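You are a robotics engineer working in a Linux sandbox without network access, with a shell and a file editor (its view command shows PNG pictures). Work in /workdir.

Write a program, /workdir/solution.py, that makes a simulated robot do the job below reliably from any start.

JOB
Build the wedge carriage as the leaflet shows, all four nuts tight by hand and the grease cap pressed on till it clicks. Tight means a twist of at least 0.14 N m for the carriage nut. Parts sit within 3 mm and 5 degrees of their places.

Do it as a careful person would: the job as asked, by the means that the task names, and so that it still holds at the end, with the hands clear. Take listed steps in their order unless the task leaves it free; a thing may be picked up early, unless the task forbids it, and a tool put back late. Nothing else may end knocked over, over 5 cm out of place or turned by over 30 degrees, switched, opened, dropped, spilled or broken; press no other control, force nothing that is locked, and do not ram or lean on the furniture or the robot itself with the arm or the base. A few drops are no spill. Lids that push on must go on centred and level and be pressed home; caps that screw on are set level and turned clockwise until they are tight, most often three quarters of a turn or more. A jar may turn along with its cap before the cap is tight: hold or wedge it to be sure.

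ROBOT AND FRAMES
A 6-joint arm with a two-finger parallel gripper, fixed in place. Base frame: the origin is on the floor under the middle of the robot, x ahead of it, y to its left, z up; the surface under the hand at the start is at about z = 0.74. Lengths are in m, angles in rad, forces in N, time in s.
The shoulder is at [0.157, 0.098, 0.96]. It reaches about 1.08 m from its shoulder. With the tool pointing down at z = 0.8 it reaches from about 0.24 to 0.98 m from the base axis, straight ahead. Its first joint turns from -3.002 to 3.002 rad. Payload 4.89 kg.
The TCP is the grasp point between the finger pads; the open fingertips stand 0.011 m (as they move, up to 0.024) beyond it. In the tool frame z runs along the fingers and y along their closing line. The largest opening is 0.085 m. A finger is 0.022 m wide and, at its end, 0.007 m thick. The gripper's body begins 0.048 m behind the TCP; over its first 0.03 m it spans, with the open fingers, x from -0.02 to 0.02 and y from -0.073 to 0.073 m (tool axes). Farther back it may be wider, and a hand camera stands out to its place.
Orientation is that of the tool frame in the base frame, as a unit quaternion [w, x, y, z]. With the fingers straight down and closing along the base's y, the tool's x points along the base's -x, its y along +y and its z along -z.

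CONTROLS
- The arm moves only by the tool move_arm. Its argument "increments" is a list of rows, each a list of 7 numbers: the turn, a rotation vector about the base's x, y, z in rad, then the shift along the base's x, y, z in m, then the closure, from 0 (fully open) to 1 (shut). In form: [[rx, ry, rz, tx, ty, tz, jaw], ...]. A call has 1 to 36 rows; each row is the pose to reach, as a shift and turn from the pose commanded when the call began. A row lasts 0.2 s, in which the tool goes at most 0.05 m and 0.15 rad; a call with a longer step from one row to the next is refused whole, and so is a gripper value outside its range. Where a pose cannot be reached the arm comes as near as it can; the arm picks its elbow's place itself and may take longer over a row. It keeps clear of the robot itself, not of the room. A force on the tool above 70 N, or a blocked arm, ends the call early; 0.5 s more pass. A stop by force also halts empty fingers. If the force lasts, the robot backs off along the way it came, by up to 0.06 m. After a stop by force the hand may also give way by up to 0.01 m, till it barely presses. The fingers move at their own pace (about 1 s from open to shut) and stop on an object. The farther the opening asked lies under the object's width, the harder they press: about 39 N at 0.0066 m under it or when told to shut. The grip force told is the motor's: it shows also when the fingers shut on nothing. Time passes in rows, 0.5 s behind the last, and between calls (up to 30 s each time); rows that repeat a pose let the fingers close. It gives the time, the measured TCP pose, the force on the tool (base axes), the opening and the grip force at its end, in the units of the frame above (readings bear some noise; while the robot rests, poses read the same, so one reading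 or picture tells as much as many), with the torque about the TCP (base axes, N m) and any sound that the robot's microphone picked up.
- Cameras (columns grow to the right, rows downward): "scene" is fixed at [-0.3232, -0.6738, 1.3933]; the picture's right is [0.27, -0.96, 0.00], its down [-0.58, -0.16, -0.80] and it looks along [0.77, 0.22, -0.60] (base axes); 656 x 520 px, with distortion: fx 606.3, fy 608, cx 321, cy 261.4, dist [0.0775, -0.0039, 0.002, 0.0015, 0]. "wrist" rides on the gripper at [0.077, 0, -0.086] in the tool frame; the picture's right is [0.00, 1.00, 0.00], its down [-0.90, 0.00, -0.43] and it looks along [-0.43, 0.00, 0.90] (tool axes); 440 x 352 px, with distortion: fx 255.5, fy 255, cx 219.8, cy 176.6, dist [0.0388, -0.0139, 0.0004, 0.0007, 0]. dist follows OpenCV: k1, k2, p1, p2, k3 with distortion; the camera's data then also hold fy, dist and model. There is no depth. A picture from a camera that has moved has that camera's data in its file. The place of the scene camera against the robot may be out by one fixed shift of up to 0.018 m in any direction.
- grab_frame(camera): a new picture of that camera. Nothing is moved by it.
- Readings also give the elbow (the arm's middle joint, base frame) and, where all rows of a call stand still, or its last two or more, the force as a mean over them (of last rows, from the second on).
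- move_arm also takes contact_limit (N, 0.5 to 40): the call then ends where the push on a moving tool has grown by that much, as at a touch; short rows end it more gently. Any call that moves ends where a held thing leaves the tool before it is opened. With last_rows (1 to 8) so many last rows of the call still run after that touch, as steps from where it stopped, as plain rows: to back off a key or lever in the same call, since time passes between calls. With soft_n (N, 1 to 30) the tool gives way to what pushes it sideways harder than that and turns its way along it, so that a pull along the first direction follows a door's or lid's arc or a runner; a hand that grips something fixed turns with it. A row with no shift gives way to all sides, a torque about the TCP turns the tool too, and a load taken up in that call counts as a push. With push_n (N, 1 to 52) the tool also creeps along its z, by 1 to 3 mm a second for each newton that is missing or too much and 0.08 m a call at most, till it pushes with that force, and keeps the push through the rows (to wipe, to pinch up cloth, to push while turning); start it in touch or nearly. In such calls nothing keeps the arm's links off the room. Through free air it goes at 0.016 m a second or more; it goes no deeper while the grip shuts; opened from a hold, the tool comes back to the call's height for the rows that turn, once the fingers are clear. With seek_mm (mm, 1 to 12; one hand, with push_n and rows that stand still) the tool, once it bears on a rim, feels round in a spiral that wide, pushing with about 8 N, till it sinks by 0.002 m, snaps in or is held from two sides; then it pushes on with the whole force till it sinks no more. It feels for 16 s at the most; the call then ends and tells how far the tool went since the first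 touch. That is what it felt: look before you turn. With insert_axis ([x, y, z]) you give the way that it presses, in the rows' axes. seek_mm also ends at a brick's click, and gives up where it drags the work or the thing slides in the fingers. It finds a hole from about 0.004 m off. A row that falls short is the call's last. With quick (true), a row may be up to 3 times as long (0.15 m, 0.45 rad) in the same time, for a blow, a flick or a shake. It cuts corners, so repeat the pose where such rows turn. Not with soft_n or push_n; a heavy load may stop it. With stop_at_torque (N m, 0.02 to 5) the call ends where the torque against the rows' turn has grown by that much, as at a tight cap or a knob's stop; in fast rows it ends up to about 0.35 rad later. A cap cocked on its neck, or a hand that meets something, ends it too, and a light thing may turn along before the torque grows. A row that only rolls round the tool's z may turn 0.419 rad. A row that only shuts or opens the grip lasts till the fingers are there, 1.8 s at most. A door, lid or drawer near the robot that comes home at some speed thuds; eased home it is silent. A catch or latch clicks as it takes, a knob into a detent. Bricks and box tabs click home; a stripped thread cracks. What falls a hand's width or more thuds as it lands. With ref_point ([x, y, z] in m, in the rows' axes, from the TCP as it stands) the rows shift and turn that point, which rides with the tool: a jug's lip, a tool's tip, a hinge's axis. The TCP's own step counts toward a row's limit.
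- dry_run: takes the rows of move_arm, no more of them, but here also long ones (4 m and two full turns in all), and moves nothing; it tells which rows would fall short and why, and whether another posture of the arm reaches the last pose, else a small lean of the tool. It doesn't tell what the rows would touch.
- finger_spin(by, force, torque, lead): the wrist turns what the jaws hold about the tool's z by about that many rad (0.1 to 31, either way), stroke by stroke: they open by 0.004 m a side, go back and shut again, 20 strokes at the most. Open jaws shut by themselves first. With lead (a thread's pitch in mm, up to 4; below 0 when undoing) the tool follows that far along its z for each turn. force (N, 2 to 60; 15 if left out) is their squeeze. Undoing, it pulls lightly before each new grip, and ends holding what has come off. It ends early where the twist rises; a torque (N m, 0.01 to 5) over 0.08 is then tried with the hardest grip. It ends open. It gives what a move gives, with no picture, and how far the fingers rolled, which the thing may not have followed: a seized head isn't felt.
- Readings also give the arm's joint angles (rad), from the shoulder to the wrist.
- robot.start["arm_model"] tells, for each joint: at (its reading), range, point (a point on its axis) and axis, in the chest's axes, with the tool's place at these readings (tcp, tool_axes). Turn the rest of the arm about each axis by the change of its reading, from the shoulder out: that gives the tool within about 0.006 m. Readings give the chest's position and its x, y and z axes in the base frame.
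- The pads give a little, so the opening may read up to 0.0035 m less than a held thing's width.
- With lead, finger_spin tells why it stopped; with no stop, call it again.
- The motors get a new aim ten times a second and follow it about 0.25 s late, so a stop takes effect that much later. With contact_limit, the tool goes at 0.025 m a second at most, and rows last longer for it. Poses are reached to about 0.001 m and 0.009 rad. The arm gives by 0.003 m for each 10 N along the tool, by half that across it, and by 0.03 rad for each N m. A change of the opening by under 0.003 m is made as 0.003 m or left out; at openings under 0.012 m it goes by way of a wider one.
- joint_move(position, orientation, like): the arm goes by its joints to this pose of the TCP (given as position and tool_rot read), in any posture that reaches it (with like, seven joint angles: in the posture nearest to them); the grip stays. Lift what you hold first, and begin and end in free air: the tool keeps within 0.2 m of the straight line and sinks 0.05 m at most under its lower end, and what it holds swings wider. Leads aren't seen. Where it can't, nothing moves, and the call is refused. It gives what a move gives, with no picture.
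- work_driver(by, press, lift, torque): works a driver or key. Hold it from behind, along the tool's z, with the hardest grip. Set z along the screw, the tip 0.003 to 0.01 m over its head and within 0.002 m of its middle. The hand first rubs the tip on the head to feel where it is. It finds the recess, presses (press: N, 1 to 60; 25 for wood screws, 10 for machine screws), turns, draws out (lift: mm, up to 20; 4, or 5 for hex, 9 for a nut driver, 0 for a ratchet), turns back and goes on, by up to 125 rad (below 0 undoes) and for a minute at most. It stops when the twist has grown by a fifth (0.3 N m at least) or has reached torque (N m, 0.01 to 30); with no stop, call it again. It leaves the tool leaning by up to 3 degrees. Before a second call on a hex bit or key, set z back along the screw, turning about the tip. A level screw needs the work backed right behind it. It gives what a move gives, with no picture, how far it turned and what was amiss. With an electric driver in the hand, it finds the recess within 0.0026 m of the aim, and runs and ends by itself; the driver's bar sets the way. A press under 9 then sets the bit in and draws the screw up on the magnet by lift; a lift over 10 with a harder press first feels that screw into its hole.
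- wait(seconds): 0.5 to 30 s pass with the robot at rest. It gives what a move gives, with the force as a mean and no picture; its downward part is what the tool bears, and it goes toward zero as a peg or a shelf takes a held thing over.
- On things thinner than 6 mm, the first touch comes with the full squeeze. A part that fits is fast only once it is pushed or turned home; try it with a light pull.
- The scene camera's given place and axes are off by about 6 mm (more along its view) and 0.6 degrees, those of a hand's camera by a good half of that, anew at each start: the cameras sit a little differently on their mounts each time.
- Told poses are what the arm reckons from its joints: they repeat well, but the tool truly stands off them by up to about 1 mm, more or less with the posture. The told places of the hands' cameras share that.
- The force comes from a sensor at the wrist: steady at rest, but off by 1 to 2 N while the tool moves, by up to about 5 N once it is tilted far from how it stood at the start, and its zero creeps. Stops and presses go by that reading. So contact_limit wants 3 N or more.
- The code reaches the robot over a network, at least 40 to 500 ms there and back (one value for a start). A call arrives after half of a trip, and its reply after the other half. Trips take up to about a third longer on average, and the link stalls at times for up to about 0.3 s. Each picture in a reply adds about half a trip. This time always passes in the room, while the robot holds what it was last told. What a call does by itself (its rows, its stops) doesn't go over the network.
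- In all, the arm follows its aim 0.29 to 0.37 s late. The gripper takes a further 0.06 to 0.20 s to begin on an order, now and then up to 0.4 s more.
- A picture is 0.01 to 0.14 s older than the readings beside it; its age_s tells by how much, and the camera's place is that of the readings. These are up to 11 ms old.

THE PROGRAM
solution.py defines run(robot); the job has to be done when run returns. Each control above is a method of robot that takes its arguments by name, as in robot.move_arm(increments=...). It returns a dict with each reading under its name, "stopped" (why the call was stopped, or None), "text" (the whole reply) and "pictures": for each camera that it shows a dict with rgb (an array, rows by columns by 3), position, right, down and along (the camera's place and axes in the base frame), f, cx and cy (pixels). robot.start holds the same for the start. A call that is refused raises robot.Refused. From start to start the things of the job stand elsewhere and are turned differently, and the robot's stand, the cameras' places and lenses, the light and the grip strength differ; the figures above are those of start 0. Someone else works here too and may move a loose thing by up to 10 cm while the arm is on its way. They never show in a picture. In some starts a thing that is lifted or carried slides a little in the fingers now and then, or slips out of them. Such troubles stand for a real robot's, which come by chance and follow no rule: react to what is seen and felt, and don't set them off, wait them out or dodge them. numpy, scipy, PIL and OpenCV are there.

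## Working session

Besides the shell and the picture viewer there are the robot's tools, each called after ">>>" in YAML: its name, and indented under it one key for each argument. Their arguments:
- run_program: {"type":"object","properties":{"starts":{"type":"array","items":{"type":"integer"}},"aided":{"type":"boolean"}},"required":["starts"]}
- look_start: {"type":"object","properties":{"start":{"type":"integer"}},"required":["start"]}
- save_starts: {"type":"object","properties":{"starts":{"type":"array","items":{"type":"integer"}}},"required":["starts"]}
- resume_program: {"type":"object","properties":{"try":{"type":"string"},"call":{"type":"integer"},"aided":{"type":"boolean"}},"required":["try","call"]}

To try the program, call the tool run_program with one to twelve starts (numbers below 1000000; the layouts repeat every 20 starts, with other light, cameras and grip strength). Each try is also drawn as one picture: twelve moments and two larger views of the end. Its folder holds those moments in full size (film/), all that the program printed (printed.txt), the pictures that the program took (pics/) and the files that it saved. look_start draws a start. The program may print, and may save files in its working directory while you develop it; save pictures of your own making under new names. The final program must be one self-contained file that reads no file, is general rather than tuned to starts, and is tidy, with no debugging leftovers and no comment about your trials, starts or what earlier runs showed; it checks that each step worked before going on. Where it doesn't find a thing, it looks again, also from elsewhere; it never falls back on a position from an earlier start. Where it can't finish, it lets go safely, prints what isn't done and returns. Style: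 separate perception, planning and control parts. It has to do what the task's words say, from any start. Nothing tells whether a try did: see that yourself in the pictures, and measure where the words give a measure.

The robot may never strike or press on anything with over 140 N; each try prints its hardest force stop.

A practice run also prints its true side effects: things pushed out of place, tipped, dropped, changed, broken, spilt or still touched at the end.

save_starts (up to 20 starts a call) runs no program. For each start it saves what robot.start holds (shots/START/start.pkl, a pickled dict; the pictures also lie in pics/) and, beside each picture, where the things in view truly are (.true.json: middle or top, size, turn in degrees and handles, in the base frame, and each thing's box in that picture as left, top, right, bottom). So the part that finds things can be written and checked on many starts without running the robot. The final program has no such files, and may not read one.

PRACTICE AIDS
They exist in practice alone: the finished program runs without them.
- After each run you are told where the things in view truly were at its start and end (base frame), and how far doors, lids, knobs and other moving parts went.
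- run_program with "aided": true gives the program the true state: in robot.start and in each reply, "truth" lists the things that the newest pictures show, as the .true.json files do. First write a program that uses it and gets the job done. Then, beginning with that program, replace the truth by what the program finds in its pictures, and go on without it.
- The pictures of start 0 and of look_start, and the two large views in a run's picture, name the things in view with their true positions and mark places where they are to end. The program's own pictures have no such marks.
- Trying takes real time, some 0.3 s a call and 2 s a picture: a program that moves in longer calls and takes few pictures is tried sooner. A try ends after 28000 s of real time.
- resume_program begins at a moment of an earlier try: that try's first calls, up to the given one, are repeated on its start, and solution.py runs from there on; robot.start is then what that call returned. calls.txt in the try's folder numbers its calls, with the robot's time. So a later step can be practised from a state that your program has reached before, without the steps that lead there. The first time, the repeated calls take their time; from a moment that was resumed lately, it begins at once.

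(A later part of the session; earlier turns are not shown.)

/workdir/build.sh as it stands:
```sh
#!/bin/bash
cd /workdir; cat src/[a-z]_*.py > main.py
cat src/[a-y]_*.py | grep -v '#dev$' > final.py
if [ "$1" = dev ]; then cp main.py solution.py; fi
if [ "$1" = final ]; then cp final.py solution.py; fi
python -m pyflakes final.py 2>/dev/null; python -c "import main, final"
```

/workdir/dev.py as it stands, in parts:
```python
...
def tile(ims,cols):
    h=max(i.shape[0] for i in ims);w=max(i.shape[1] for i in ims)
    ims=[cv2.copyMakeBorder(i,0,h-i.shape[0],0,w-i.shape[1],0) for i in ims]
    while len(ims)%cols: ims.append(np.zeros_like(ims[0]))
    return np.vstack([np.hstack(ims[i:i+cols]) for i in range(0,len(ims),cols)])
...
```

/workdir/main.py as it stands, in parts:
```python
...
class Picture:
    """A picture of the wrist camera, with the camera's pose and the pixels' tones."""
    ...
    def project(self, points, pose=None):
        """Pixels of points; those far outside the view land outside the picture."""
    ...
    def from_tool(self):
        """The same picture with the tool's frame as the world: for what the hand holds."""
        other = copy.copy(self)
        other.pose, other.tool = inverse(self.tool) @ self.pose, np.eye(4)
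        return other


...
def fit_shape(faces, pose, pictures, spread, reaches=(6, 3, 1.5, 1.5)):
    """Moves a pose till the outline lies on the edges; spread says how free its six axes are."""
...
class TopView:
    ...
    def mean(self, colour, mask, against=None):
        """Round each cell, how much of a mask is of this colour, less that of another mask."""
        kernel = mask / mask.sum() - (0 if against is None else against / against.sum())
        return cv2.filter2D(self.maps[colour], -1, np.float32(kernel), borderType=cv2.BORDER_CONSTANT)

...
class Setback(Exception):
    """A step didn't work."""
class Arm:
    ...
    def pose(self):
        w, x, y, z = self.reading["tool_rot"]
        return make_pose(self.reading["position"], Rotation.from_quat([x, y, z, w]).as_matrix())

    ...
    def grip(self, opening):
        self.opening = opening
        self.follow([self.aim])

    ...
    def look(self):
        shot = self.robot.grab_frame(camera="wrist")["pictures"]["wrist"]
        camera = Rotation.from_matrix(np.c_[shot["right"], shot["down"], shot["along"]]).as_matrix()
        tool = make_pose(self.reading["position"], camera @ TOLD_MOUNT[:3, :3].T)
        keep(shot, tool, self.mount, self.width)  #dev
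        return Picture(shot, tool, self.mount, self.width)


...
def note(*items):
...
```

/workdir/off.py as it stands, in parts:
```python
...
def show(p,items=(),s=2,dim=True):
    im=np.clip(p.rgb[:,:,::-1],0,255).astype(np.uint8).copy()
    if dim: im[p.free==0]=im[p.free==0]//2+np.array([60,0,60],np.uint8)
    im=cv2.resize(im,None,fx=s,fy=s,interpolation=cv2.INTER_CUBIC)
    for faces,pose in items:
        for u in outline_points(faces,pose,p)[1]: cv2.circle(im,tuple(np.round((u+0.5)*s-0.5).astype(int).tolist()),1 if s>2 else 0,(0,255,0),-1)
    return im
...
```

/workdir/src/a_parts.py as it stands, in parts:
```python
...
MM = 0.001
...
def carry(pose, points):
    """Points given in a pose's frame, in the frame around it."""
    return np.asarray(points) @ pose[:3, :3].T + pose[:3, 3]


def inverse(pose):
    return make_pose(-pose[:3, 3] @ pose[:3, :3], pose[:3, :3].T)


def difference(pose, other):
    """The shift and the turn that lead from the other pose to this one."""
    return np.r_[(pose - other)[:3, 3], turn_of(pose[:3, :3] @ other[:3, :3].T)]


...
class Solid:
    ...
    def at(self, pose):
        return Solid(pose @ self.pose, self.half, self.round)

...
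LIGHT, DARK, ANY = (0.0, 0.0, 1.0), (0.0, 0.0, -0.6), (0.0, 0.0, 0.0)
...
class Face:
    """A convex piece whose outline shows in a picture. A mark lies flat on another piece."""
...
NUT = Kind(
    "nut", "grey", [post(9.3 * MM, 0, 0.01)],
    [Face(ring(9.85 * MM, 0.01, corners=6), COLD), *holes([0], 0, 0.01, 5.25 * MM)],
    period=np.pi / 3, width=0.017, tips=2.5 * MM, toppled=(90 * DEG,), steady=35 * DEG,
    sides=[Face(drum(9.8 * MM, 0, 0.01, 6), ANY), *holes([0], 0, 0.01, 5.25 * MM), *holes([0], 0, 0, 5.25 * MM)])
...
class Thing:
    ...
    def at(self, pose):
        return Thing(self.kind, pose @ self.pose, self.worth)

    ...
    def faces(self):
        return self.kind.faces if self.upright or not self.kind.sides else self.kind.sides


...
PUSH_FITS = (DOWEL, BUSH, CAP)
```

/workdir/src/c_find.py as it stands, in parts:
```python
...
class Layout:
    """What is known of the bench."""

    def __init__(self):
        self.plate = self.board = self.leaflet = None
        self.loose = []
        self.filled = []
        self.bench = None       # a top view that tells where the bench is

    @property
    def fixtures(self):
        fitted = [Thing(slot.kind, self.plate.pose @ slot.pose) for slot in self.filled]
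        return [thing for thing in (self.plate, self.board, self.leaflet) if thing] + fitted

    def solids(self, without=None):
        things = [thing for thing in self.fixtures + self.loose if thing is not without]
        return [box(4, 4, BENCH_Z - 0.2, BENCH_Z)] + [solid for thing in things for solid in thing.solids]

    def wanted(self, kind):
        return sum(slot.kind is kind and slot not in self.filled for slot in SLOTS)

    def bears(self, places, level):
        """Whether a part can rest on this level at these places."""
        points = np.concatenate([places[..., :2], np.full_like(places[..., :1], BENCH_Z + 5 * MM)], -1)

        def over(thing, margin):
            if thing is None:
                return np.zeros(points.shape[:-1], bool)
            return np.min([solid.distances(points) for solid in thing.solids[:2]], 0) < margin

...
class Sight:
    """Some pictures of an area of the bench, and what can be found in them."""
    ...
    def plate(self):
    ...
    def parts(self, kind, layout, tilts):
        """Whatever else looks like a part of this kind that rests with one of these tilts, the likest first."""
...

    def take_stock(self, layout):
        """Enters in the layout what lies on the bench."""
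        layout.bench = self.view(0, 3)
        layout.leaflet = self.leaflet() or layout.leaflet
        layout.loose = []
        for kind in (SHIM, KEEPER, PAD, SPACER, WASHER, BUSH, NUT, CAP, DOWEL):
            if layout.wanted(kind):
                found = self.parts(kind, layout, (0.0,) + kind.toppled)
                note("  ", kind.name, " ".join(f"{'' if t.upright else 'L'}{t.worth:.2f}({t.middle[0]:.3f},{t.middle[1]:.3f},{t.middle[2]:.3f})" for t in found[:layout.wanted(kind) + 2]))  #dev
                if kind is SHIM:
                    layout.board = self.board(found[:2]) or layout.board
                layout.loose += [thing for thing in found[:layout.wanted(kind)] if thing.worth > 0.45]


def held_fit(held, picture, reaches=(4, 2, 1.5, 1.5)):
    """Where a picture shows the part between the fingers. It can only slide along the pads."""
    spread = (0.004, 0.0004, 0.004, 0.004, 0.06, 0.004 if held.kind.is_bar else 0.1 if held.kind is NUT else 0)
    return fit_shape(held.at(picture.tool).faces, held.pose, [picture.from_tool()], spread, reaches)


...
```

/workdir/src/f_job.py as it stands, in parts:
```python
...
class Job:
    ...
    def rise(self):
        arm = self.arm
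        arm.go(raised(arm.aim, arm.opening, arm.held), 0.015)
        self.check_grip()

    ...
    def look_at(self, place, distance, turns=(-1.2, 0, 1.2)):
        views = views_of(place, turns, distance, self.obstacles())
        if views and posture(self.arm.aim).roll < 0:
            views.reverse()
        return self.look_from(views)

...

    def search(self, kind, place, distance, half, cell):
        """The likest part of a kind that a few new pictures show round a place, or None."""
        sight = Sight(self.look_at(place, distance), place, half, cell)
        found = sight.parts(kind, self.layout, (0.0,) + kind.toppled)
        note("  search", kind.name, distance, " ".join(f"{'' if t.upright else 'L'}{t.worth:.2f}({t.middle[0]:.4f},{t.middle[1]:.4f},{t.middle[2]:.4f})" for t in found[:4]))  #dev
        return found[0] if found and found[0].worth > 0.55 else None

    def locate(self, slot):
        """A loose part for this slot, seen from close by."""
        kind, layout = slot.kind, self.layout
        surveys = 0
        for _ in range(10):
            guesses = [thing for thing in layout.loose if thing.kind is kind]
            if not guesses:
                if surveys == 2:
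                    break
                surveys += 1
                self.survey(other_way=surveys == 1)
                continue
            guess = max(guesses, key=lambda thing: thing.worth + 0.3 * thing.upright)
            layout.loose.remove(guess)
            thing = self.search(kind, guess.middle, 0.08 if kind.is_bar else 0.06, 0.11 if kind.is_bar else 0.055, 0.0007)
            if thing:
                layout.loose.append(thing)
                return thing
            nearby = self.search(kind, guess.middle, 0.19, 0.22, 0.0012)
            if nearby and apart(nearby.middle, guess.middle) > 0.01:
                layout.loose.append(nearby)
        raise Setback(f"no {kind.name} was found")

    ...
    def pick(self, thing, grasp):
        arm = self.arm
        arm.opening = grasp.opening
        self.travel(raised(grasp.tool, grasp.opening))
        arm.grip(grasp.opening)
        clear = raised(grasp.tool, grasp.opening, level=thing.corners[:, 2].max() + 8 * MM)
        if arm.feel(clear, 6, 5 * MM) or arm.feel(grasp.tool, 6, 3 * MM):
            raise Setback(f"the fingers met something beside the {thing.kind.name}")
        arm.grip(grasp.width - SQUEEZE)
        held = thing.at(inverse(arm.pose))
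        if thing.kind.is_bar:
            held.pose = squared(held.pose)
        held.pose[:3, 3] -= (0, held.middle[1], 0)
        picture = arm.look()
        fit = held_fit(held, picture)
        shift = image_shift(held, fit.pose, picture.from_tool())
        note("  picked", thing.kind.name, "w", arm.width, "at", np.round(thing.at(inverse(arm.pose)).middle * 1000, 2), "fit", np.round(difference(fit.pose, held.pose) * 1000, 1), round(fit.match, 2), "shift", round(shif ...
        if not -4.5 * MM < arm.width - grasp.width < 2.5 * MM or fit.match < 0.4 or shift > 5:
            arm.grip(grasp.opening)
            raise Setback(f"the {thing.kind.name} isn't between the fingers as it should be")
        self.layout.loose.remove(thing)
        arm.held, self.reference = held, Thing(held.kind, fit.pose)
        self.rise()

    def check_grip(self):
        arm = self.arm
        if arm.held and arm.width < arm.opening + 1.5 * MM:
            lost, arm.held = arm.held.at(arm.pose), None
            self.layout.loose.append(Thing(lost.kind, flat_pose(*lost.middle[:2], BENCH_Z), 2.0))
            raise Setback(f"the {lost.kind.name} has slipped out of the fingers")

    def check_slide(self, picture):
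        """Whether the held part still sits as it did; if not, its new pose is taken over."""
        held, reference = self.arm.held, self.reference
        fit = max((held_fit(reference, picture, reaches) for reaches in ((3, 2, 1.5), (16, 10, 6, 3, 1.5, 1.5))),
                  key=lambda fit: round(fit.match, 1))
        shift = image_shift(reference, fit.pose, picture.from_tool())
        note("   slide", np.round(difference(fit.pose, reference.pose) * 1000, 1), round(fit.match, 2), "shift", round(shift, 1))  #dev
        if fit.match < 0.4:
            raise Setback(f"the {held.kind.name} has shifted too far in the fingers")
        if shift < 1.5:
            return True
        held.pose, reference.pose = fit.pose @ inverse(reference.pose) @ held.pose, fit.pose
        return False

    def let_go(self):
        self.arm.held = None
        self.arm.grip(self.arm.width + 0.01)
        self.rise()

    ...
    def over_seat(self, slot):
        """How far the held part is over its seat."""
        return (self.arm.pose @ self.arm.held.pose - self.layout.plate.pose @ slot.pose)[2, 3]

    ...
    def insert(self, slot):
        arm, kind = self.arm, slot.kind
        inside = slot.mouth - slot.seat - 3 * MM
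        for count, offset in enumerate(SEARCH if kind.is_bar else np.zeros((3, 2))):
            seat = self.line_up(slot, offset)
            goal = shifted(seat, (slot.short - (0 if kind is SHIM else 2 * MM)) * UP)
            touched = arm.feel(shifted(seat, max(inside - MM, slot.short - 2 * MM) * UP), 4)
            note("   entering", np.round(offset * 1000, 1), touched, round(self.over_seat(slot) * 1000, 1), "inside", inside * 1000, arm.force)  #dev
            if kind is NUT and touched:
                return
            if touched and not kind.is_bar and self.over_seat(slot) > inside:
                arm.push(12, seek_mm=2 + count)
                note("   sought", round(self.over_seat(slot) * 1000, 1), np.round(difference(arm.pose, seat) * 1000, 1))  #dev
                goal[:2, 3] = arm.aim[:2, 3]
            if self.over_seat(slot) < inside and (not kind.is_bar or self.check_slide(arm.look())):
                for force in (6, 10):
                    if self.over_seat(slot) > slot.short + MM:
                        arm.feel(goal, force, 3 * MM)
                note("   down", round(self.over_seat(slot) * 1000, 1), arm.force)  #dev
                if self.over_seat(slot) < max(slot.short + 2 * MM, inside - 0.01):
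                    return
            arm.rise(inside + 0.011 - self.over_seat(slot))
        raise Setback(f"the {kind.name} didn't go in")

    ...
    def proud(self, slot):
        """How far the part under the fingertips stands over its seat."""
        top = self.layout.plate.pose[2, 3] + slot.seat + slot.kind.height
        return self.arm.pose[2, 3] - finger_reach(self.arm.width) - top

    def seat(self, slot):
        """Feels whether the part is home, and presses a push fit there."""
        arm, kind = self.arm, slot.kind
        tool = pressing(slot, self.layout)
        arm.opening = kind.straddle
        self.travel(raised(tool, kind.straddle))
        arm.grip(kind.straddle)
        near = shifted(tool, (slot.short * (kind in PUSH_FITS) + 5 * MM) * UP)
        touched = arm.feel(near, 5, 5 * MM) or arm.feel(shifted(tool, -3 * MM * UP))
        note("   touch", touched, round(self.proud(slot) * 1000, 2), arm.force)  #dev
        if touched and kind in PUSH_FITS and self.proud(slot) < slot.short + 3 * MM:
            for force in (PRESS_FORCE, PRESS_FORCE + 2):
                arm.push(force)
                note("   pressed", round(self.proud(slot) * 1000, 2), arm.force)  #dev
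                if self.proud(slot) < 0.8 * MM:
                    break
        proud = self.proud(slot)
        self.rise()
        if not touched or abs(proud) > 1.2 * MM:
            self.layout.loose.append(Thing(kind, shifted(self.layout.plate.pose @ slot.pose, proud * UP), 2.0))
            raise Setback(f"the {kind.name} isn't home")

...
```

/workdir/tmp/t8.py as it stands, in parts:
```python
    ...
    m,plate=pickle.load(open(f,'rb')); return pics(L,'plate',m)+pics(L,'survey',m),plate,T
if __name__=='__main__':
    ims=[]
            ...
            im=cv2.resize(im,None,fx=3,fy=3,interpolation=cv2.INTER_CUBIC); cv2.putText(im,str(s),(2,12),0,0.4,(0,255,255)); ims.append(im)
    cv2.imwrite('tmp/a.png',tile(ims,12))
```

>>> run_program:
  starts: [200,202]

```text
start 200: the program crashed; ended at 194 s after 109 calls; force stops 0; side effects: wc pad0 is still touched; picture: runs/016_start200/film.png
truly, at the start (base frame, m): carriage plate middle [0.486, -0.4, 0.769], turned -134.0 degrees; wear pad middle [0.686, -0.463, 0.746], turned -77.0 degrees; dowel pin middle [0.456, -0.226, 0.754], turned -49.0 degrees; brass shim middle [0.32, -0.695, 0.763], turned -45.0 degrees; spacer bar middle [0.65, -0.301, 0.749], turned -136.0 degrees; keeper bar middle [0.652, -0.187, 0.745], turned -156.0 degrees; thick washer middle [0.303, -0.559, 0.764], turned -135.0 degrees; thick washer middle [0.264, -0.599, 0.764], turned -135.0 degrees; wear pad middle [0.905, -0.262, 0.746], turned -145.0 degrees; dowel pin middle [0.16, -0.749, 0.754], turned 44.0 degrees; brass shim middle [0.359, -0.733, 0.763], turned -45.0 degrees; spacer bar middle [0.793, -0.292, 0.749], turned 27.0 degrees; keeper bar middle [0.783, -0.094, 0.745], turned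 37.0 degrees; thick washer middle [0.224, -0.639, 0.764], turned -135.0 degrees; thick washer middle [0.185, -0.678, 0.764], turned -135.0 degrees; flanged bush middle [0.352, -0.824, 0.751], turned 110.0 degrees
truly, at the end (base frame, m): carriage plate middle [0.486, -0.4, 0.769], turned -134.0 degrees; wear pad middle [0.517, -0.331, 0.767], turned -133.0 degrees; dowel pin middle [0.456, -0.226, 0.754], turned -49.0 degrees; brass shim middle [0.32, -0.695, 0.763], turned -45.0 degrees; spacer bar middle [0.65, -0.301, 0.749], turned -136.0 degrees; keeper bar middle [0.652, -0.187, 0.745], turned -156.0 degrees; thick washer middle [0.303, -0.559, 0.764], turned -135.0 degrees; thick washer middle [0.264, -0.599, 0.764], turned -135.0 degrees; wear pad middle [0.905, -0.262, 0.746], turned -145.0 degrees; dowel pin middle [0.16, -0.749, 0.754], turned 44.0 degrees; brass shim middle [0.359, -0.733, 0.763], turned -45.0 degrees; spacer bar middle [0.793, -0.292, 0.749], turned 27.0 degrees; keeper bar middle [0.783, -0.094, 0.745], turned 37.0 degrees; thick washer middle [0.224, -0.639, 0.764], turned -135.0 degrees; thick washer middle [0.185, -0.678, 0.764], turned -135.0 degrees; flanged bush middle [0.352, -0.824, 0.751], turned 110.0 degrees
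Traceback (most recent call last):
  File "solution.py", line 1647, in run
    left = job.build()
  File "solution.py", line 1638, in build
    if not self.persist(self.fill, slot):
           ~~~~~~~~~~~~^^^^^^^^^^^^^^^^^
  File "solution.py", line 1619, in persist
    step(*arguments)
    ~~~~^^^^^^^^^^^^
  File "solution.py", line 1592, in fill
    self.insert(slot)
    ~~~~~~~~~~~^^^^^^
  File "solution.py", line 1533, in insert
    seat = self.line_up(slot, offset)
  File "solution.py", line 1524, in line_up
    if self.check_slide(picture) and self.check_plate(picture) and not touched:
                                     ~~~~~~~~~~~~~~~~^^^^^^^^^
  File "solution.py", line 1366, in check_plate
    covers = [thing.corners for thing in layout.fitted + [self.arm.held.at(picture.tool)]]
                                         ^^^^^^^^^^^^^
AttributeError: 'Layout' object has no attribute 'fitted'. Did you mean: 'filled'?

start 202: the program crashed; ended at 196 s after 111 calls; force stops 0; side effects: wc pad1 is still touched; picture: runs/016_start202/film.png
truly, at the start (base frame, m): carriage plate middle [0.455, -0.442, 0.769], turned -137.0 degrees; wear pad middle [0.692, -0.294, 0.746], turned 143.0 degrees; dowel pin middle [0.291, -0.387, 0.754], turned 2.0 degrees; brass shim middle [0.285, -0.66, 0.763], turned -45.0 degrees; spacer bar middle [0.527, -0.226, 0.749], turned 42.0 degrees; keeper bar middle [0.637, -0.122, 0.745], turned -138.0 degrees; thick washer middle [0.268, -0.524, 0.764], turned -135.0 degrees; thick washer middle [0.228, -0.564, 0.764], turned -135.0 degrees; wear pad middle [0.686, -0.413, 0.746], turned 139.0 degrees; dowel pin middle [0.549, -0.578, 0.754], turned 124.0 degrees; brass shim middle [0.323, -0.698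, 0.763], turned -45.0 degrees; spacer bar middle [0.583, -0.172, 0.749], turned -134.0 degrees; keeper bar middle [0.817, -0.119, 0.745], turned 31.0 degrees; thick washer middle [0.189, -0.603, 0.764], turned -135.0 degrees; thick washer middle [0.149, -0.643, 0.764], turned -135.0 degrees; flanged bush middle [0.446, -0.664, 0.751], turned 31.0 degrees
truly, at the end (base frame, m): carriage plate middle [0.455, -0.442, 0.769], turned -137.0 degrees; wear pad middle [0.692, -0.294, 0.746], turned 143.0 degrees; dowel pin middle [0.291, -0.387, 0.754], turned 2.0 degrees; brass shim middle [0.285, -0.66, 0.763], turned -45.0 degrees; spacer bar middle [0.527, -0.226, 0.749], turned 42.0 degrees; thick washer middle [0.268, -0.524, 0.764], turned -135.0 degrees; thick washer middle [0.228, -0.564, 0.764], turned -135.0 degrees; wear pad middle [0.492, -0.375, 0.767], turned -137.0 degrees; dowel pin middle [0.549, -0.578, 0.754], turned 124.0 degrees; brass shim middle [0.323, -0.698, 0.763], turned -45.0 degrees; spacer bar middle [0.583, -0.172, 0.749], turned -134.0 degrees; keeper bar middle [0.817, -0.119, 0.745], turned 31.0 degrees; thick washer middle [0.189, -0.603, 0.764], turned -135.0 degrees; thick washer middle [0.149, -0.643, 0.764], turned -135.0 degrees; flanged bush middle [0.446, -0.664, 0.751], turned 31.0 degrees; carriage nut middle [0.216, -0.407, 0.745], turned 17.0 degrees
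Traceback (most recent call last):
  File "solution.py", line 1647, in run
    left = job.build()
  File "solution.py", line 1638, in build
    if not self.persist(self.fill, slot):
           ~~~~~~~~~~~~^^^^^^^^^^^^^^^^^
  File "solution.py", line 1619, in persist
    step(*arguments)
    ~~~~^^^^^^^^^^^^
  File "solution.py", line 1592, in fill
    self.insert(slot)
    ~~~~~~~~~~~^^^^^^
  File "solution.py", line 1533, in insert
    seat = self.line_up(slot, offset)
  File "solution.py", line 1524, in line_up
    if self.check_slide(picture) and self.check_plate(picture) and not touched:
                                     ~~~~~~~~~~~~~~~~^^^^^^^^^
  File "solution.py", line 1366, in check_plate
    covers = [thing.corners for thing in layout.fitted + [self.arm.held.at(picture.tool)]]
                                         ^^^^^^^^^^^^^
AttributeError: 'Layout' object has no attribute 'fitted'. Did you mean: 'filled'?
```

```bash
cd /workdir && python - <<'E'
s=open('src/c_find.py').read()
if 'def fitted' not in s:
    s=s.replace('''    @property
    def fixtures(self):
        fitted = [Thing(slot.kind, self.plate.pose @ slot.pose) for slot in self.filled]
        return [thing for thing in (self.plate, self.board, self.leaflet) if thing] + fitted
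''','''    @property
    def fitted(self):
        return [Thing(slot.kind, self.plate.pose @ slot.pose) for slot in self.filled]

    @property
    def fixtures(self):
        return [thing for thing in (self.plate, self.board, self.leaflet) if thing] + self.fitted
''')
open('src/c_find.py','w').write(s)
E
./build.sh dev
cat > res.py <<'E'
import sys,pickle
d,n=sys.argv[1].rstrip('/'),sys.argv[2]
t=pickle.load(open(f'{d}/state{n}.pkl','rb'))['time']
calls=[l.split() for l in open(f'{d}/calls.txt')]
c=min(calls,key=lambda c:abs(float(c[1])-t)+(0.3 if c[3]=='grab_frame' else 0))
open('/workdir/resume.txt','w').write(d); print(t,c)
E
python res.py runs/016_start200 0
```

```text
132.6 ['92', '132.6', 's', 'move_arm']
```

>>> resume_program:
  try: "runs/016_start200"
  call: 92

```text
start 200: the program ran to its end; ended at 628 s after 263 calls; force stops 0; side effects: none; picture: runs/017_start200/film.png
truly, at the start (base frame, m): carriage plate middle [0.486, -0.4, 0.769], turned -134.0 degrees; wear pad middle [0.686, -0.463, 0.746], turned -77.0 degrees; dowel pin middle [0.456, -0.226, 0.754], turned -49.0 degrees; brass shim middle [0.32, -0.695, 0.763], turned -45.0 degrees; spacer bar middle [0.65, -0.301, 0.749], turned -136.0 degrees; keeper bar middle [0.652, -0.187, 0.745], turned -156.0 degrees; thick washer middle [0.303, -0.559, 0.764], turned -135.0 degrees; thick washer middle [0.264, -0.599, 0.764], turned -135.0 degrees; wear pad middle [0.905, -0.262, 0.746], turned -145.0 degrees; dowel pin middle [0.16, -0.749, 0.754], turned 44.0 degrees; brass shim middle [0.359, -0.733, 0.763], turned -45.0 degrees; spacer bar middle [0.793, -0.292, 0.749], turned 27.0 degrees; keeper bar middle [0.783, -0.094, 0.745], turned 37.0 degrees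; thick washer middle [0.224, -0.639, 0.764], turned -135.0 degrees; thick washer middle [0.185, -0.678, 0.764], turned -135.0 degrees; flanged bush middle [0.352, -0.824, 0.751], turned 110.0 degrees
truly, at the end (base frame, m): carriage plate middle [0.486, -0.4, 0.769], turned -134.0 degrees; wear pad middle [0.517, -0.331, 0.757], turned -134.0 degrees; dowel pin middle [0.553, -0.194, 0.754], turned 9.0 degrees; brass shim middle [0.32, -0.695, 0.763], turned -45.0 degrees; spacer bar middle [0.65, -0.301, 0.749], turned -136.0 degrees; keeper bar middle [0.652, -0.187, 0.745], turned -156.0 degrees; thick washer middle [0.303, -0.559, 0.764], turned -135.0 degrees; thick washer middle [0.264, -0.599, 0.764], turned -135.0 degrees; wear pad middle [0.418, -0.435, 0.757], turned -133.0 degrees; dowel pin middle [0.544, -0.305, 0.763], turned 15.0 degrees; brass shim middle [0.359, -0.733, 0.763], turned -45.0 degrees; spacer bar middle [0.793, -0.292, 0.749], turned 27.0 degrees; keeper bar middle [0.783, -0.094, 0.745], turned 37.0 degrees; thick washer middle [0.224, -0.639, 0.764], turned -135.0 degrees; thick washer middle [0.185, -0.678, 0.764], turned -135.0 degrees; flanged bush middle [0.352, -0.824, 0.751], turned 110.0 degrees
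the dowel pin isn't home
the dowel pin couldn't be lined up
the dowel pin has shifted too far in the fingers
the dowel pin has shifted too far in the fingers
the dowel pin couldn't be lined up
the dowel pin has shifted too far in the fingers
Not done: dowel pin, dowel pin, brass shim, brass shim, spacer bar, spacer bar, keeper bar, keeper bar, washer, washer, washer, washer, nut, nut, nut, nut, flanged bush, grease cap
```

```bash
cd /workdir && grep -v "  move" runs/017_start200/notes.txt | cut -c1-220
```

```text
[133s p0] SLOT 0 wear pad real 79 cpu 0
[145s p3]   search wear pad 0.08 0.99(0.6860,-0.4634,0.7462) 0.41(0.6281,-0.4766,0.7462) 0.22(0.7421,-0.4552,0.7462) 0.18(0.7286,-0.4938,0.7462)
[155s p4]   picked wear pad w 0.0299 at [ 0.45 -0.26 23.95] fit [ 0.1  0.  -0.3  0.3  4.8 -1.7] 0.97 shift 0.2
[163s p5]    slide [ 0.2  0.   0.1  0.3 -4.2 -0.3] 0.96 shift 0.3
[163s p5]    plate [ 0.35 -0.22  1.2 ] 0.95 110
[165s p5]    entering [0. 0.] False 0.6 inside 2.000000000000001 [-0.1  0.4 -0.3]
[165s p6]    slide [-0.5  0.   0.4  0.1  2.7 -0.1] 1.0 shift 0.7
[165s p6]    down 0.6 [-0.1  0.4 -0.3]
[176s p6]    touch True 0.35 [0.1 0.4 0.8]
[177s p6] SLOT 1 wear pad real 119 cpu 1
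[190s p9]   search wear pad 0.08 0.98(0.9053,-0.2619,0.7462) 0.38(0.9385,-0.3093,0.7462) 0.37(0.8708,-0.2126,0.7462) 0.23(0.9152,-0.2061,0.7462)
[201s p10]   picked wear pad w 0.0299 at [ 0.35  0.31 23.95] fit [-0.1  0.1 -0.3  0.1  5.6 -6.6] 0.96 shift 0.9
[210s p11]    slide [ 0.1 -0.   0.  -0.1 -2.   1. ] 0.97 shift 0.2
[210s p11]    plate [ 0.27 -0.45 -3.41] 0.89 99
[212s p11]    entering [0. 0.] False 1.0 inside 2.000000000000001 [ 0.1 -0.8 -0.2]
[212s p12]    slide [-0.4 -0.   0.2 -0.1  3.4  1.3] 0.99 shift 0.5
[212s p12]    down 1.0 [ 0.1 -0.8 -0.2]
[222s p12]    touch True 0.35 [0.3 0.3 0.9]
[224s p12] SLOT 2 dowel pin real 164 cpu 2
[236s p15]   search dowel pin 0.06 0.91(0.1600,-0.7486,0.7540) L0.29(0.1695,-0.7517,0.7450) L0.29(0.1517,-0.7526,0.7450) L0.21(0.1600,-0.7614,0.7450)
[247s p16]   picked dowel pin w 0.01 at [ 0.68 -0.16 23.  ] fit [  0.   -0.   -0.6   0.  -16.4   0. ] 0.86 shift 0.1
[257s p17]    slide [  3.2   0.    1.3  -0.  203.1  -0. ] 1.0 shift 1.7
[263s p18]    slide [ 0.  -0.   0.1 -0.   3.9 -0. ] 1.0 shift 0.1
[263s p18]    plate [-0.22 -0.37  0.25] 0.97 149
[266s p18]    entering [0. 0.] True 10.2 inside 9.399999999999999 [-0.7 -0.7  1.2]
[283s p18]    sought 7.0 [ -0.8  -0.8   7.   -2.8  -8.1 -15.2]
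[285s p18]    down 6.8 [4.  1.1 8.6]
[288s p19]    slide [-0.8 -0.  -0.7 -0.  76.3 -0. ] 0.83 shift 5.0
[294s p20]    slide [ 0.2  0.   0.1 -0.  19.8 -0. ] 0.86 shift 0.1
[294s p20]    plate [-0.25 -0.15 -1.2 ] 0.96 167
[296s p20]    entering [0. 0.] False 8.7 inside 9.399999999999999 [ 0.4 -0.2  1.6]
[298s p20]    down 5.5 [ 3.2 -1.5 -4.4]
[312s p20]    touch True 8.55 [ 0.2 -0.3  1.5]
[313s p20] SETBACK the dowel pin isn't home
[326s p23]   search dowel pin 0.06 L0.41(0.5802,-0.3502,0.7590) L0.40(0.5896,-0.3343,0.7590) L0.27(0.5009,-0.2583,0.7590) L0.25(0.4933,-0.2741,0.7590)
[336s p26]   search dowel pin 0.19 L0.57(0.5933,-0.3371,0.7590) L0.56(0.7005,-0.3523,0.7450) L0.54(0.5593,-0.4580,0.7590) L0.53(0.5323,-0.0998,0.7450)
[347s p29]   search dowel pin 0.06 0.87(0.4568,-0.2257,0.7540) L0.31(0.4672,-0.2762,0.7590) L0.30(0.4987,-0.2461,0.7590) L0.28(0.4894,-0.2779,0.7590)
[358s p30]   picked dowel pin w 0.01 at [-0.88  2.01 23.5 ] fit [ -0.4   0.   -0.9   0.  -56.5   0. ] 1.0 shift 0.8
[366s p31]    slide [ 0.   0.   0.4 -0.   9.2  0. ] 0.86 shift 0.2
[366s p31]    plate [-0.    0.07  0.54] 0.86 131
[369s p32]    slide [  4.3   0.    1.3  -0.  239.2  -0. ] 1.0 shift 1.6
[375s p33]    slide [-0.1  0.  -0.  -0.  -0.3  0. ] 0.57 shift 0.1
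[375s p33]    plate [-0.19 -0.1  -0.1 ] 0.88 174
[378s p34]    slide [-0.  -0.  -0.  -0.  -0.1 -0. ] 0.43 shift 0.1
[378s p34]    plate [-0.35  0.07  0.17] 0.88 174
[379s p34] SETBACK the dowel pin couldn't be lined up
[407s p37]   search dowel pin 0.06 0.86(0.5538,-0.1942,0.7540) L0.26(0.5555,-0.2058,0.7450) L0.25(0.5119,-0.2473,0.7450) L0.24(0.5037,-0.2433,0.7590)
[419s p38]   picked dowel pin w 0.01 at [-0.54  1.1  22.9 ] fit [ -0.4  -0.   -1.    0.  -59.9  -0. ] 1.0 shift 0.9
[428s p39]    slide [  4.1  -0.    1.2  -0.  228.5   0. ] 0.88 shift 1.7
[434s p40]    slide [-0.1 -0.  -0.1 -0.  -0.7  0. ] 0.43 shift 0.3
[434s p40]    plate [-0.15 -0.13  0.42] 0.88 174
[436s p41]    slide [-0.1 -0.  -0.1 -0.  -0.1  0. ] 0.29 shift 0.2
[436s p41] SETBACK the dowel pin has shifted too far in the fingers
[465s p44]   search dowel pin 0.06 0.90(0.5540,-0.1935,0.7540) L0.25(0.5125,-0.2472,0.7450) L0.22(0.5637,-0.1881,0.7450) L0.22(0.5042,-0.2431,0.7590)
[476s p45]   picked dowel pin w 0.01 at [-0.44  0.22 23.5 ] fit [ -0.1   0.   -0.6   0.  -44.4   0. ] 1.0 shift 1.1
[485s p46]    slide [  3.6  -0.    1.1  -0.  207.4   0. ] 0.75 shift 1.8
[491s p47]    slide [-0.1 -0.  -0.1 -0.  -0.1  0. ] 0.29 shift 0.2
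[491s p47] SETBACK the dowel pin has shifted too far in the fingers
[519s p50]   search dowel pin 0.06 0.93(0.5539,-0.1930,0.7540) L0.24(0.5121,-0.2465,0.7450) L0.22(0.5573,-0.2031,0.7450) L0.21(0.5028,-0.2426,0.7590)
[530s p51]   picked dowel pin w 0.01 at [-0.04  0.07 23.3 ] fit [ -0.1   0.   -0.7   0.  -52.1  -0. ] 1.0 shift 1.4
[539s p52]    slide [  2.6  -0.    1.3  -0.  181.4  -0. ] 1.0 shift 2.0
[545s p53]    slide [-0.2  0.  -0.1  0.   0.2 -0. ] 0.43 shift 0.6
[545s p53]    plate [ 0.11  0.11 -1.42] 0.87 166
[547s p54]    slide [-0.3  0.  -0.2  0.   0.1  0. ] 0.57 shift 0.8
[547s p54]    plate [-0.16 -0.18 -0.81] 0.87 166
[550s p55]    slide [-0.3 -0.  -0.3 -0.  -0.  -0. ] 0.43 shift 0.8
[550s p55]    plate [-0.05 -0.15 -0.37] 0.86 166
[551s p55] SETBACK the dowel pin couldn't be lined up
[579s p58]   search dowel pin 0.06 0.90(0.5527,-0.1924,0.7540) L0.24(0.5118,-0.2469,0.7450) L0.20(0.5613,-0.1866,0.7450) 0.19(0.6010,-0.2416,0.7540)
[590s p59]   picked dowel pin w 0.01 at [ 0.14  0.24 23.3 ] fit [  0.1   0.   -0.5   0.  -42.8  -0. ] 1.0 shift 1.5
[599s p60]    slide [-0.1  0.   0.1  0.   2.6  0. ] 0.57 shift 0.2
[599s p60]    plate [-0.2  -0.44  0.45] 0.87 128
[602s p61]    slide [  3.4  -0.    1.1  -0.  211.   -0. ] 0.75 shift 2.1
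[608s p62]    slide [-0.2 -0.  -0.1 -0.  -0.6  0. ] 0.57 shift 0.4
[608s p62]    plate [ 0.12 -0.02 -0.18] 0.88 170
[611s p63]    slide [-0.2  0.  -0.2  0.   0.3 -0. ] 0.25 shift 0.6
[611s p63] SETBACK the dowel pin has shifted too far in the fingers
```

```bash
cd /workdir && cat > k.py <<'E'
"""k.py runDir i,j,k [scale] [cols] [crop x0,y0,x1,y1] -> tmp/a.png"""
import sys
from off import *
def kept(d,i):
    shot,tool,mount,width=pickle.load(open(f'{d}/kept/{i}.pkl','rb')); return Picture(shot,tool,mount,width)
if __name__=='__main__':
    d=sys.argv[1]; idx=[int(i) for i in sys.argv[2].split(',')]
    s=float(sys.argv[3]) if len(sys.argv)>3 else 1; cols=int(sys.argv[4]) if len(sys.argv)>4 else 3
    ims=[]
    for i in idx:
        im=show(kept(d,i),[],s,dim=len(sys.argv)>6)
        if len(sys.argv)>5:
            x0,y0,x1,y1=[int(int(v)*s) for v in sys.argv[5].split(',')]; im=im[y0:y1,x0:x1].copy()
        cv2.putText(im,str(i),(5,20),0,0.7,(0,255,255),2); ims.append(im)
    cv2.imwrite('tmp/a.png',tile(ims,cols))
E
python k.py runs/017_start200 15,16,18,29,30,31 3 3 140,170,300,340 dim
```

```text
(no output)
```

View /workdir/tmp/a.png

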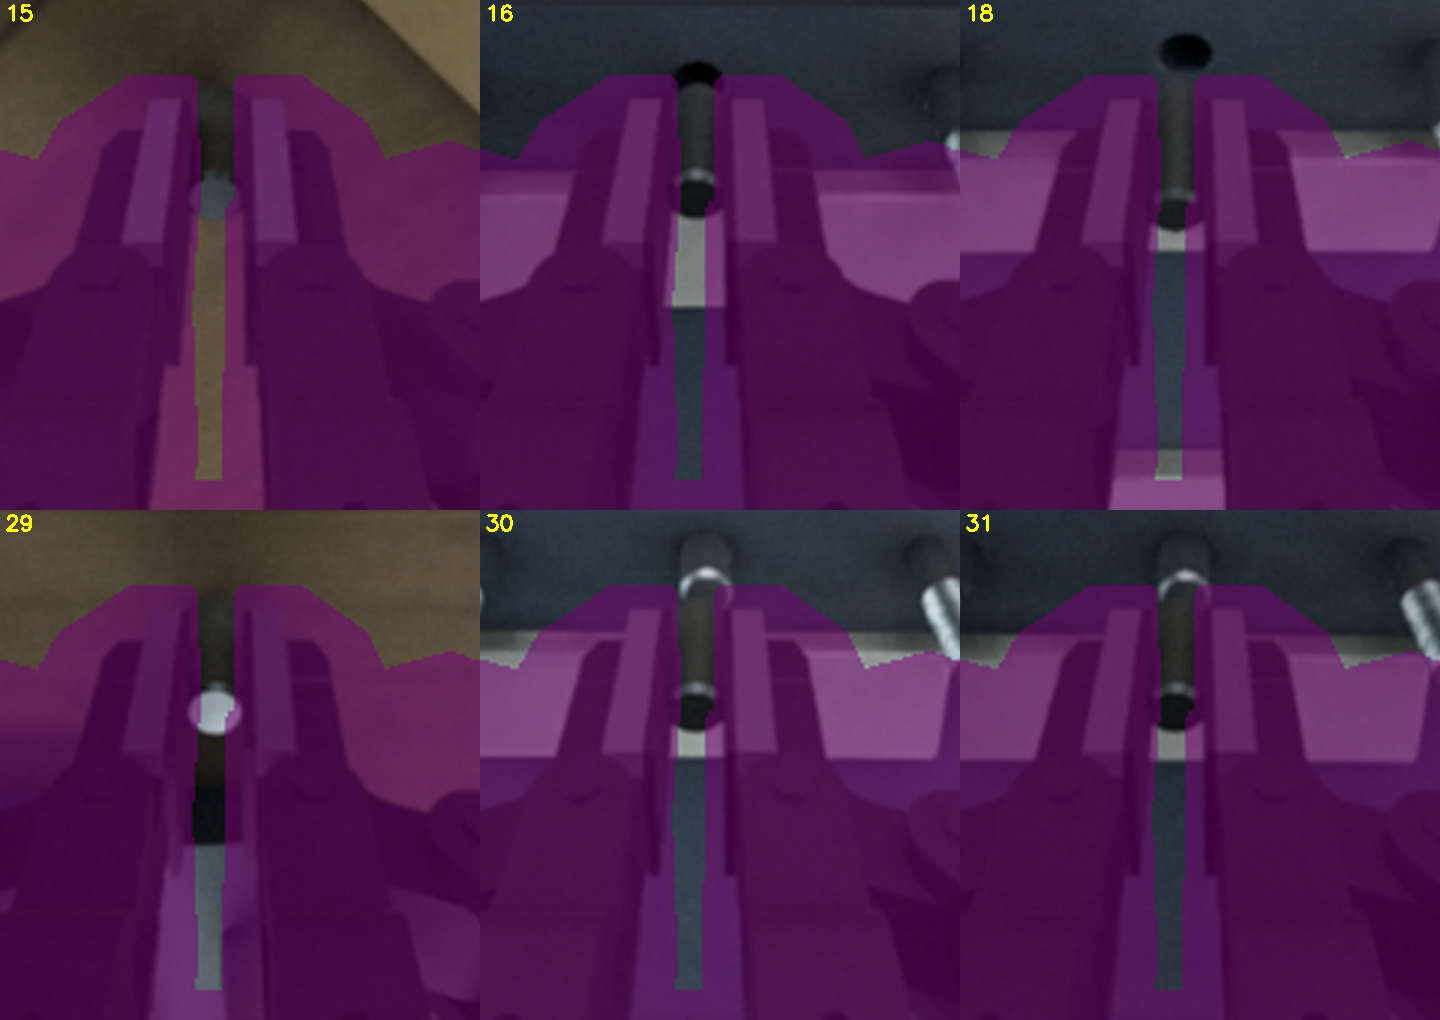

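```bash
cd /workdir && python - <<'E'
s=open('src/c_find.py').read()
a=s.index('def held_fit')
s=s[:a]+'''def plain(faces):
    """The same faces for any background."""
    return [Face(face.corners, ANY, face.mark) for face in faces]


def held_fit(held, picture, reaches=(4, 2, 1.5, 1.5)):
    """Where a picture shows the part between the fingers. Only a bar shows how it is tilted."""
    picture, kind = picture.from_tool(), held.kind
    if kind.is_bar:
        return fit_shape(plain(kind.faces), held.pose, [picture], (0.004, 0.0004, 0.004, 0.004, 0.06, 0.004), reaches)
    picture.free = np.ones_like(picture.free)
    return fit_shape(plain(kind.faces), held.pose, [picture], (0.003, 0.0004, 0.0005, 0, 0, 0.1 * (kind is NUT)), reaches)


def image_shift(held, pose, picture):
    """By how many pixels a held part's corners move, on average, if it takes this pose."""
    corners, picture = held.kind.faces[0].corners, picture.from_tool()
    steps = picture.project(carry(pose, corners)) - picture.project(carry(held.pose, corners))
    return np.linalg.norm(steps, axis=1).mean() if held.kind.is_bar else np.linalg.norm(steps.mean(0))
'''
s=s.replace('''    def take_stock(self, layout):''','''    def again(self, guess):
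        """A part that rests askew or half in its place, near where it was left."""
        tilt = 0.05 * guess.kind.is_bar
        fit = fit_shape(plain(guess.faces), guess.pose, self.pictures, (0.003, 0.003, 0.002, tilt, tilt, tilt))
        return Thing(guess.kind, fit.pose, 0.85 * fit.worth)

    def take_stock(self, layout):''')
open('src/c_find.py','w').write(s)

s=open('src/f_job.py').read()
s=s.replace('''    def search(self, kind, place, distance, half, cell):
        """The likest part of a kind that a few new pictures show round a place, or None."""
        sight = Sight(self.look_at(place, distance), place, half, cell)
        found = sight.parts(kind, self.layout, (0.0,) + kind.toppled)
''','''    def search(self, guess, distance, half, cell):
        """The likest part of its kind that a few new pictures show round a guess, or None."""
        kind = guess.kind
        sight = Sight(self.look_at(guess.middle, distance), guess.middle, half, cell)
        found = sight.parts(kind, self.layout, (0.0,) + kind.toppled)
        if guess.worth > 1 and not (found and found[0].worth > 0.7):
            found = sorted(found + [sight.again(guess)], key=lambda thing: -thing.worth)
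''')
s=s.replace("self.search(kind, guess.middle, 0.08 if","self.search(guess, 0.08 if").replace("self.search(kind, guess.middle, 0.19","self.search(guess, 0.19")
a=s.index("        picture = arm.look()\n        fit = held_fit(held, picture)"); b=s.index("    def check_grip")
s=s[:a]+'''        sound = -4.5 * MM < arm.width - grasp.width < 2.5 * MM
        if sound and thing.upright:
            picture = arm.look()
            self.reference = held_fit(held, picture)
            shift = image_shift(held, self.reference.pose, picture)
            sound = self.reference.match > 0.4 and shift < 5
            note("  picked", thing.kind.name, "w", arm.width, "at", np.round(thing.at(inverse(arm.pose)).middle * 1000, 2), "fit", np.round(difference(self.reference.pose, held.pose) * 1000, 1), round(self.reference.match, 2), self.reference.points, "shift", round(shift, 1))  #dev
        if not sound:
            arm.grip(grasp.opening)
            raise Setback(f"the {thing.kind.name} isn't between the fingers as it should be")
        self.layout.loose.remove(thing)
        arm.held = held
        self.rise()

'''+s[b:]
a=s.index("    def check_slide"); b=s.index("    def let_go")
s=s[:a]+'''    def check_slide(self, picture):
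        """Whether the held part still sits as it did. A bar's new pose is taken over."""
        held, before = self.arm.held, Thing(self.arm.held.kind, self.reference.pose)
        fit = held_fit(before, picture)
        if held.kind.is_bar and fit.match < 0.8 * self.reference.match:
            fit = max(fit, held_fit(before, picture, (20, 12, 6, 3, 1.5, 1.5)), key=lambda fit: fit.match)
        shift = image_shift(before, fit.pose, picture)
        note("   slide", np.round(difference(fit.pose, before.pose) * 1000, 1), round(fit.match, 2), "shift", round(shift, 1))  #dev
        if fit.match < 0.45 or shift > 3 and not held.kind.is_bar:
            raise Setback(f"the {held.kind.name} has shifted in the fingers")
        if shift < 1.5 or not held.kind.is_bar:
            return True
        held.pose, self.reference = fit.pose @ inverse(before.pose) @ held.pose, fit
        return False

'''+s[b:]
s=s.replace("if touched and kind in PUSH_FITS and self.proud(slot) < slot.short + 3 * MM:","if touched and kind in PUSH_FITS and self.proud(slot) < slot.mouth - slot.seat - 2 * MM:")
s=s.replace("if self.over_seat(slot) < max(slot.short + 2 * MM, inside - 0.01):","if self.over_seat(slot) < max(slot.short + 3 * MM, inside - 0.01):")
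open('src/f_job.py','w').write(s)
E
./build.sh dev; python res.py runs/017_start200 2; cat > n.sh <<'E'
#!/bin/bash
grep -v "  move" /workdir/runs/$1*/notes.txt | cut -c1-${2:-200}
E
chmod +x n.sh
```

```text
224.0 ['142', '224.0', 's', 'move_arm']
```

>>> resume_program:
  try: "runs/017_start200"
  call: 142

```text
start 200: the program ran to its end; ended at 1781 s after 501 calls; force stops 0; side effects: none; picture: runs/018_start200/film.png
truly, at the start (base frame, m): carriage plate middle [0.486, -0.4, 0.769], turned -134.0 degrees; wear pad middle [0.686, -0.463, 0.746], turned -77.0 degrees; dowel pin middle [0.456, -0.226, 0.754], turned -49.0 degrees; brass shim middle [0.32, -0.695, 0.763], turned -45.0 degrees; spacer bar middle [0.65, -0.301, 0.749], turned -136.0 degrees; keeper bar middle [0.652, -0.187, 0.745], turned -156.0 degrees; thick washer middle [0.303, -0.559, 0.764], turned -135.0 degrees; thick washer middle [0.264, -0.599, 0.764], turned -135.0 degrees; wear pad middle [0.905, -0.262, 0.746], turned -145.0 degrees; dowel pin middle [0.16, -0.749, 0.754], turned 44.0 degrees; brass shim middle [0.359, -0.733, 0.763], turned -45.0 degrees; spacer bar middle [0.793, -0.292, 0.749], turned 27.0 degrees; keeper bar middle [0.783, -0.094, 0.745], turned 37.0 degrees; thick washer middle [0.224, -0.639, 0.764], turned -135.0 degrees; thick washer middle [0.185, -0.678, 0.764], turned -135.0 degrees; flanged bush middle [0.352, -0.824, 0.751], turned 110.0 degrees
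truly, at the end (base frame, m): carriage plate middle [0.486, -0.4, 0.769], turned -134.0 degrees; wear pad middle [0.517, -0.331, 0.757], turned -134.0 degrees; spacer bar middle [0.542, -0.305, 0.766], turned -134.0 degrees; keeper bar middle [0.536, -0.31, 0.78], turned 47.0 degrees; thick washer middle [0.577, -0.338, 0.787], turned -112.0 degrees; thick washer middle [0.507, -0.272, 0.787], turned -89.0 degrees; wear pad middle [0.418, -0.435, 0.757], turned -133.0 degrees; keeper bar middle [0.399, -0.456, 0.78], turned -133.0 degrees; thick washer middle [0.428, -0.494, 0.787], turned -89.0 degrees; flanged bush middle [0.54, -0.452, 0.752], turned 64.0 degrees; carriage nut middle [0.428, -0.494, 0.795], turned 161.0 degrees; carriage nut middle [0.577, -0.338, 0.795], turned 99.0 degrees; carriage nut middle [0.507, -0.272, 0.795], turned 164.0 degrees; grease cap middle [0.515, -0.478, 0.767], turned -27.0 degrees; leaflet middle [0.725, -0.653, 0.873], turned -134.0 degrees; carriage parts board middle [0.278, -0.652, 0.755], turned -135.0 degrees
the fingers met something beside the dowel pin
the fingers met something beside the brass shim
the fingers met something beside the spacer bar
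The wedge carriage is built.
```

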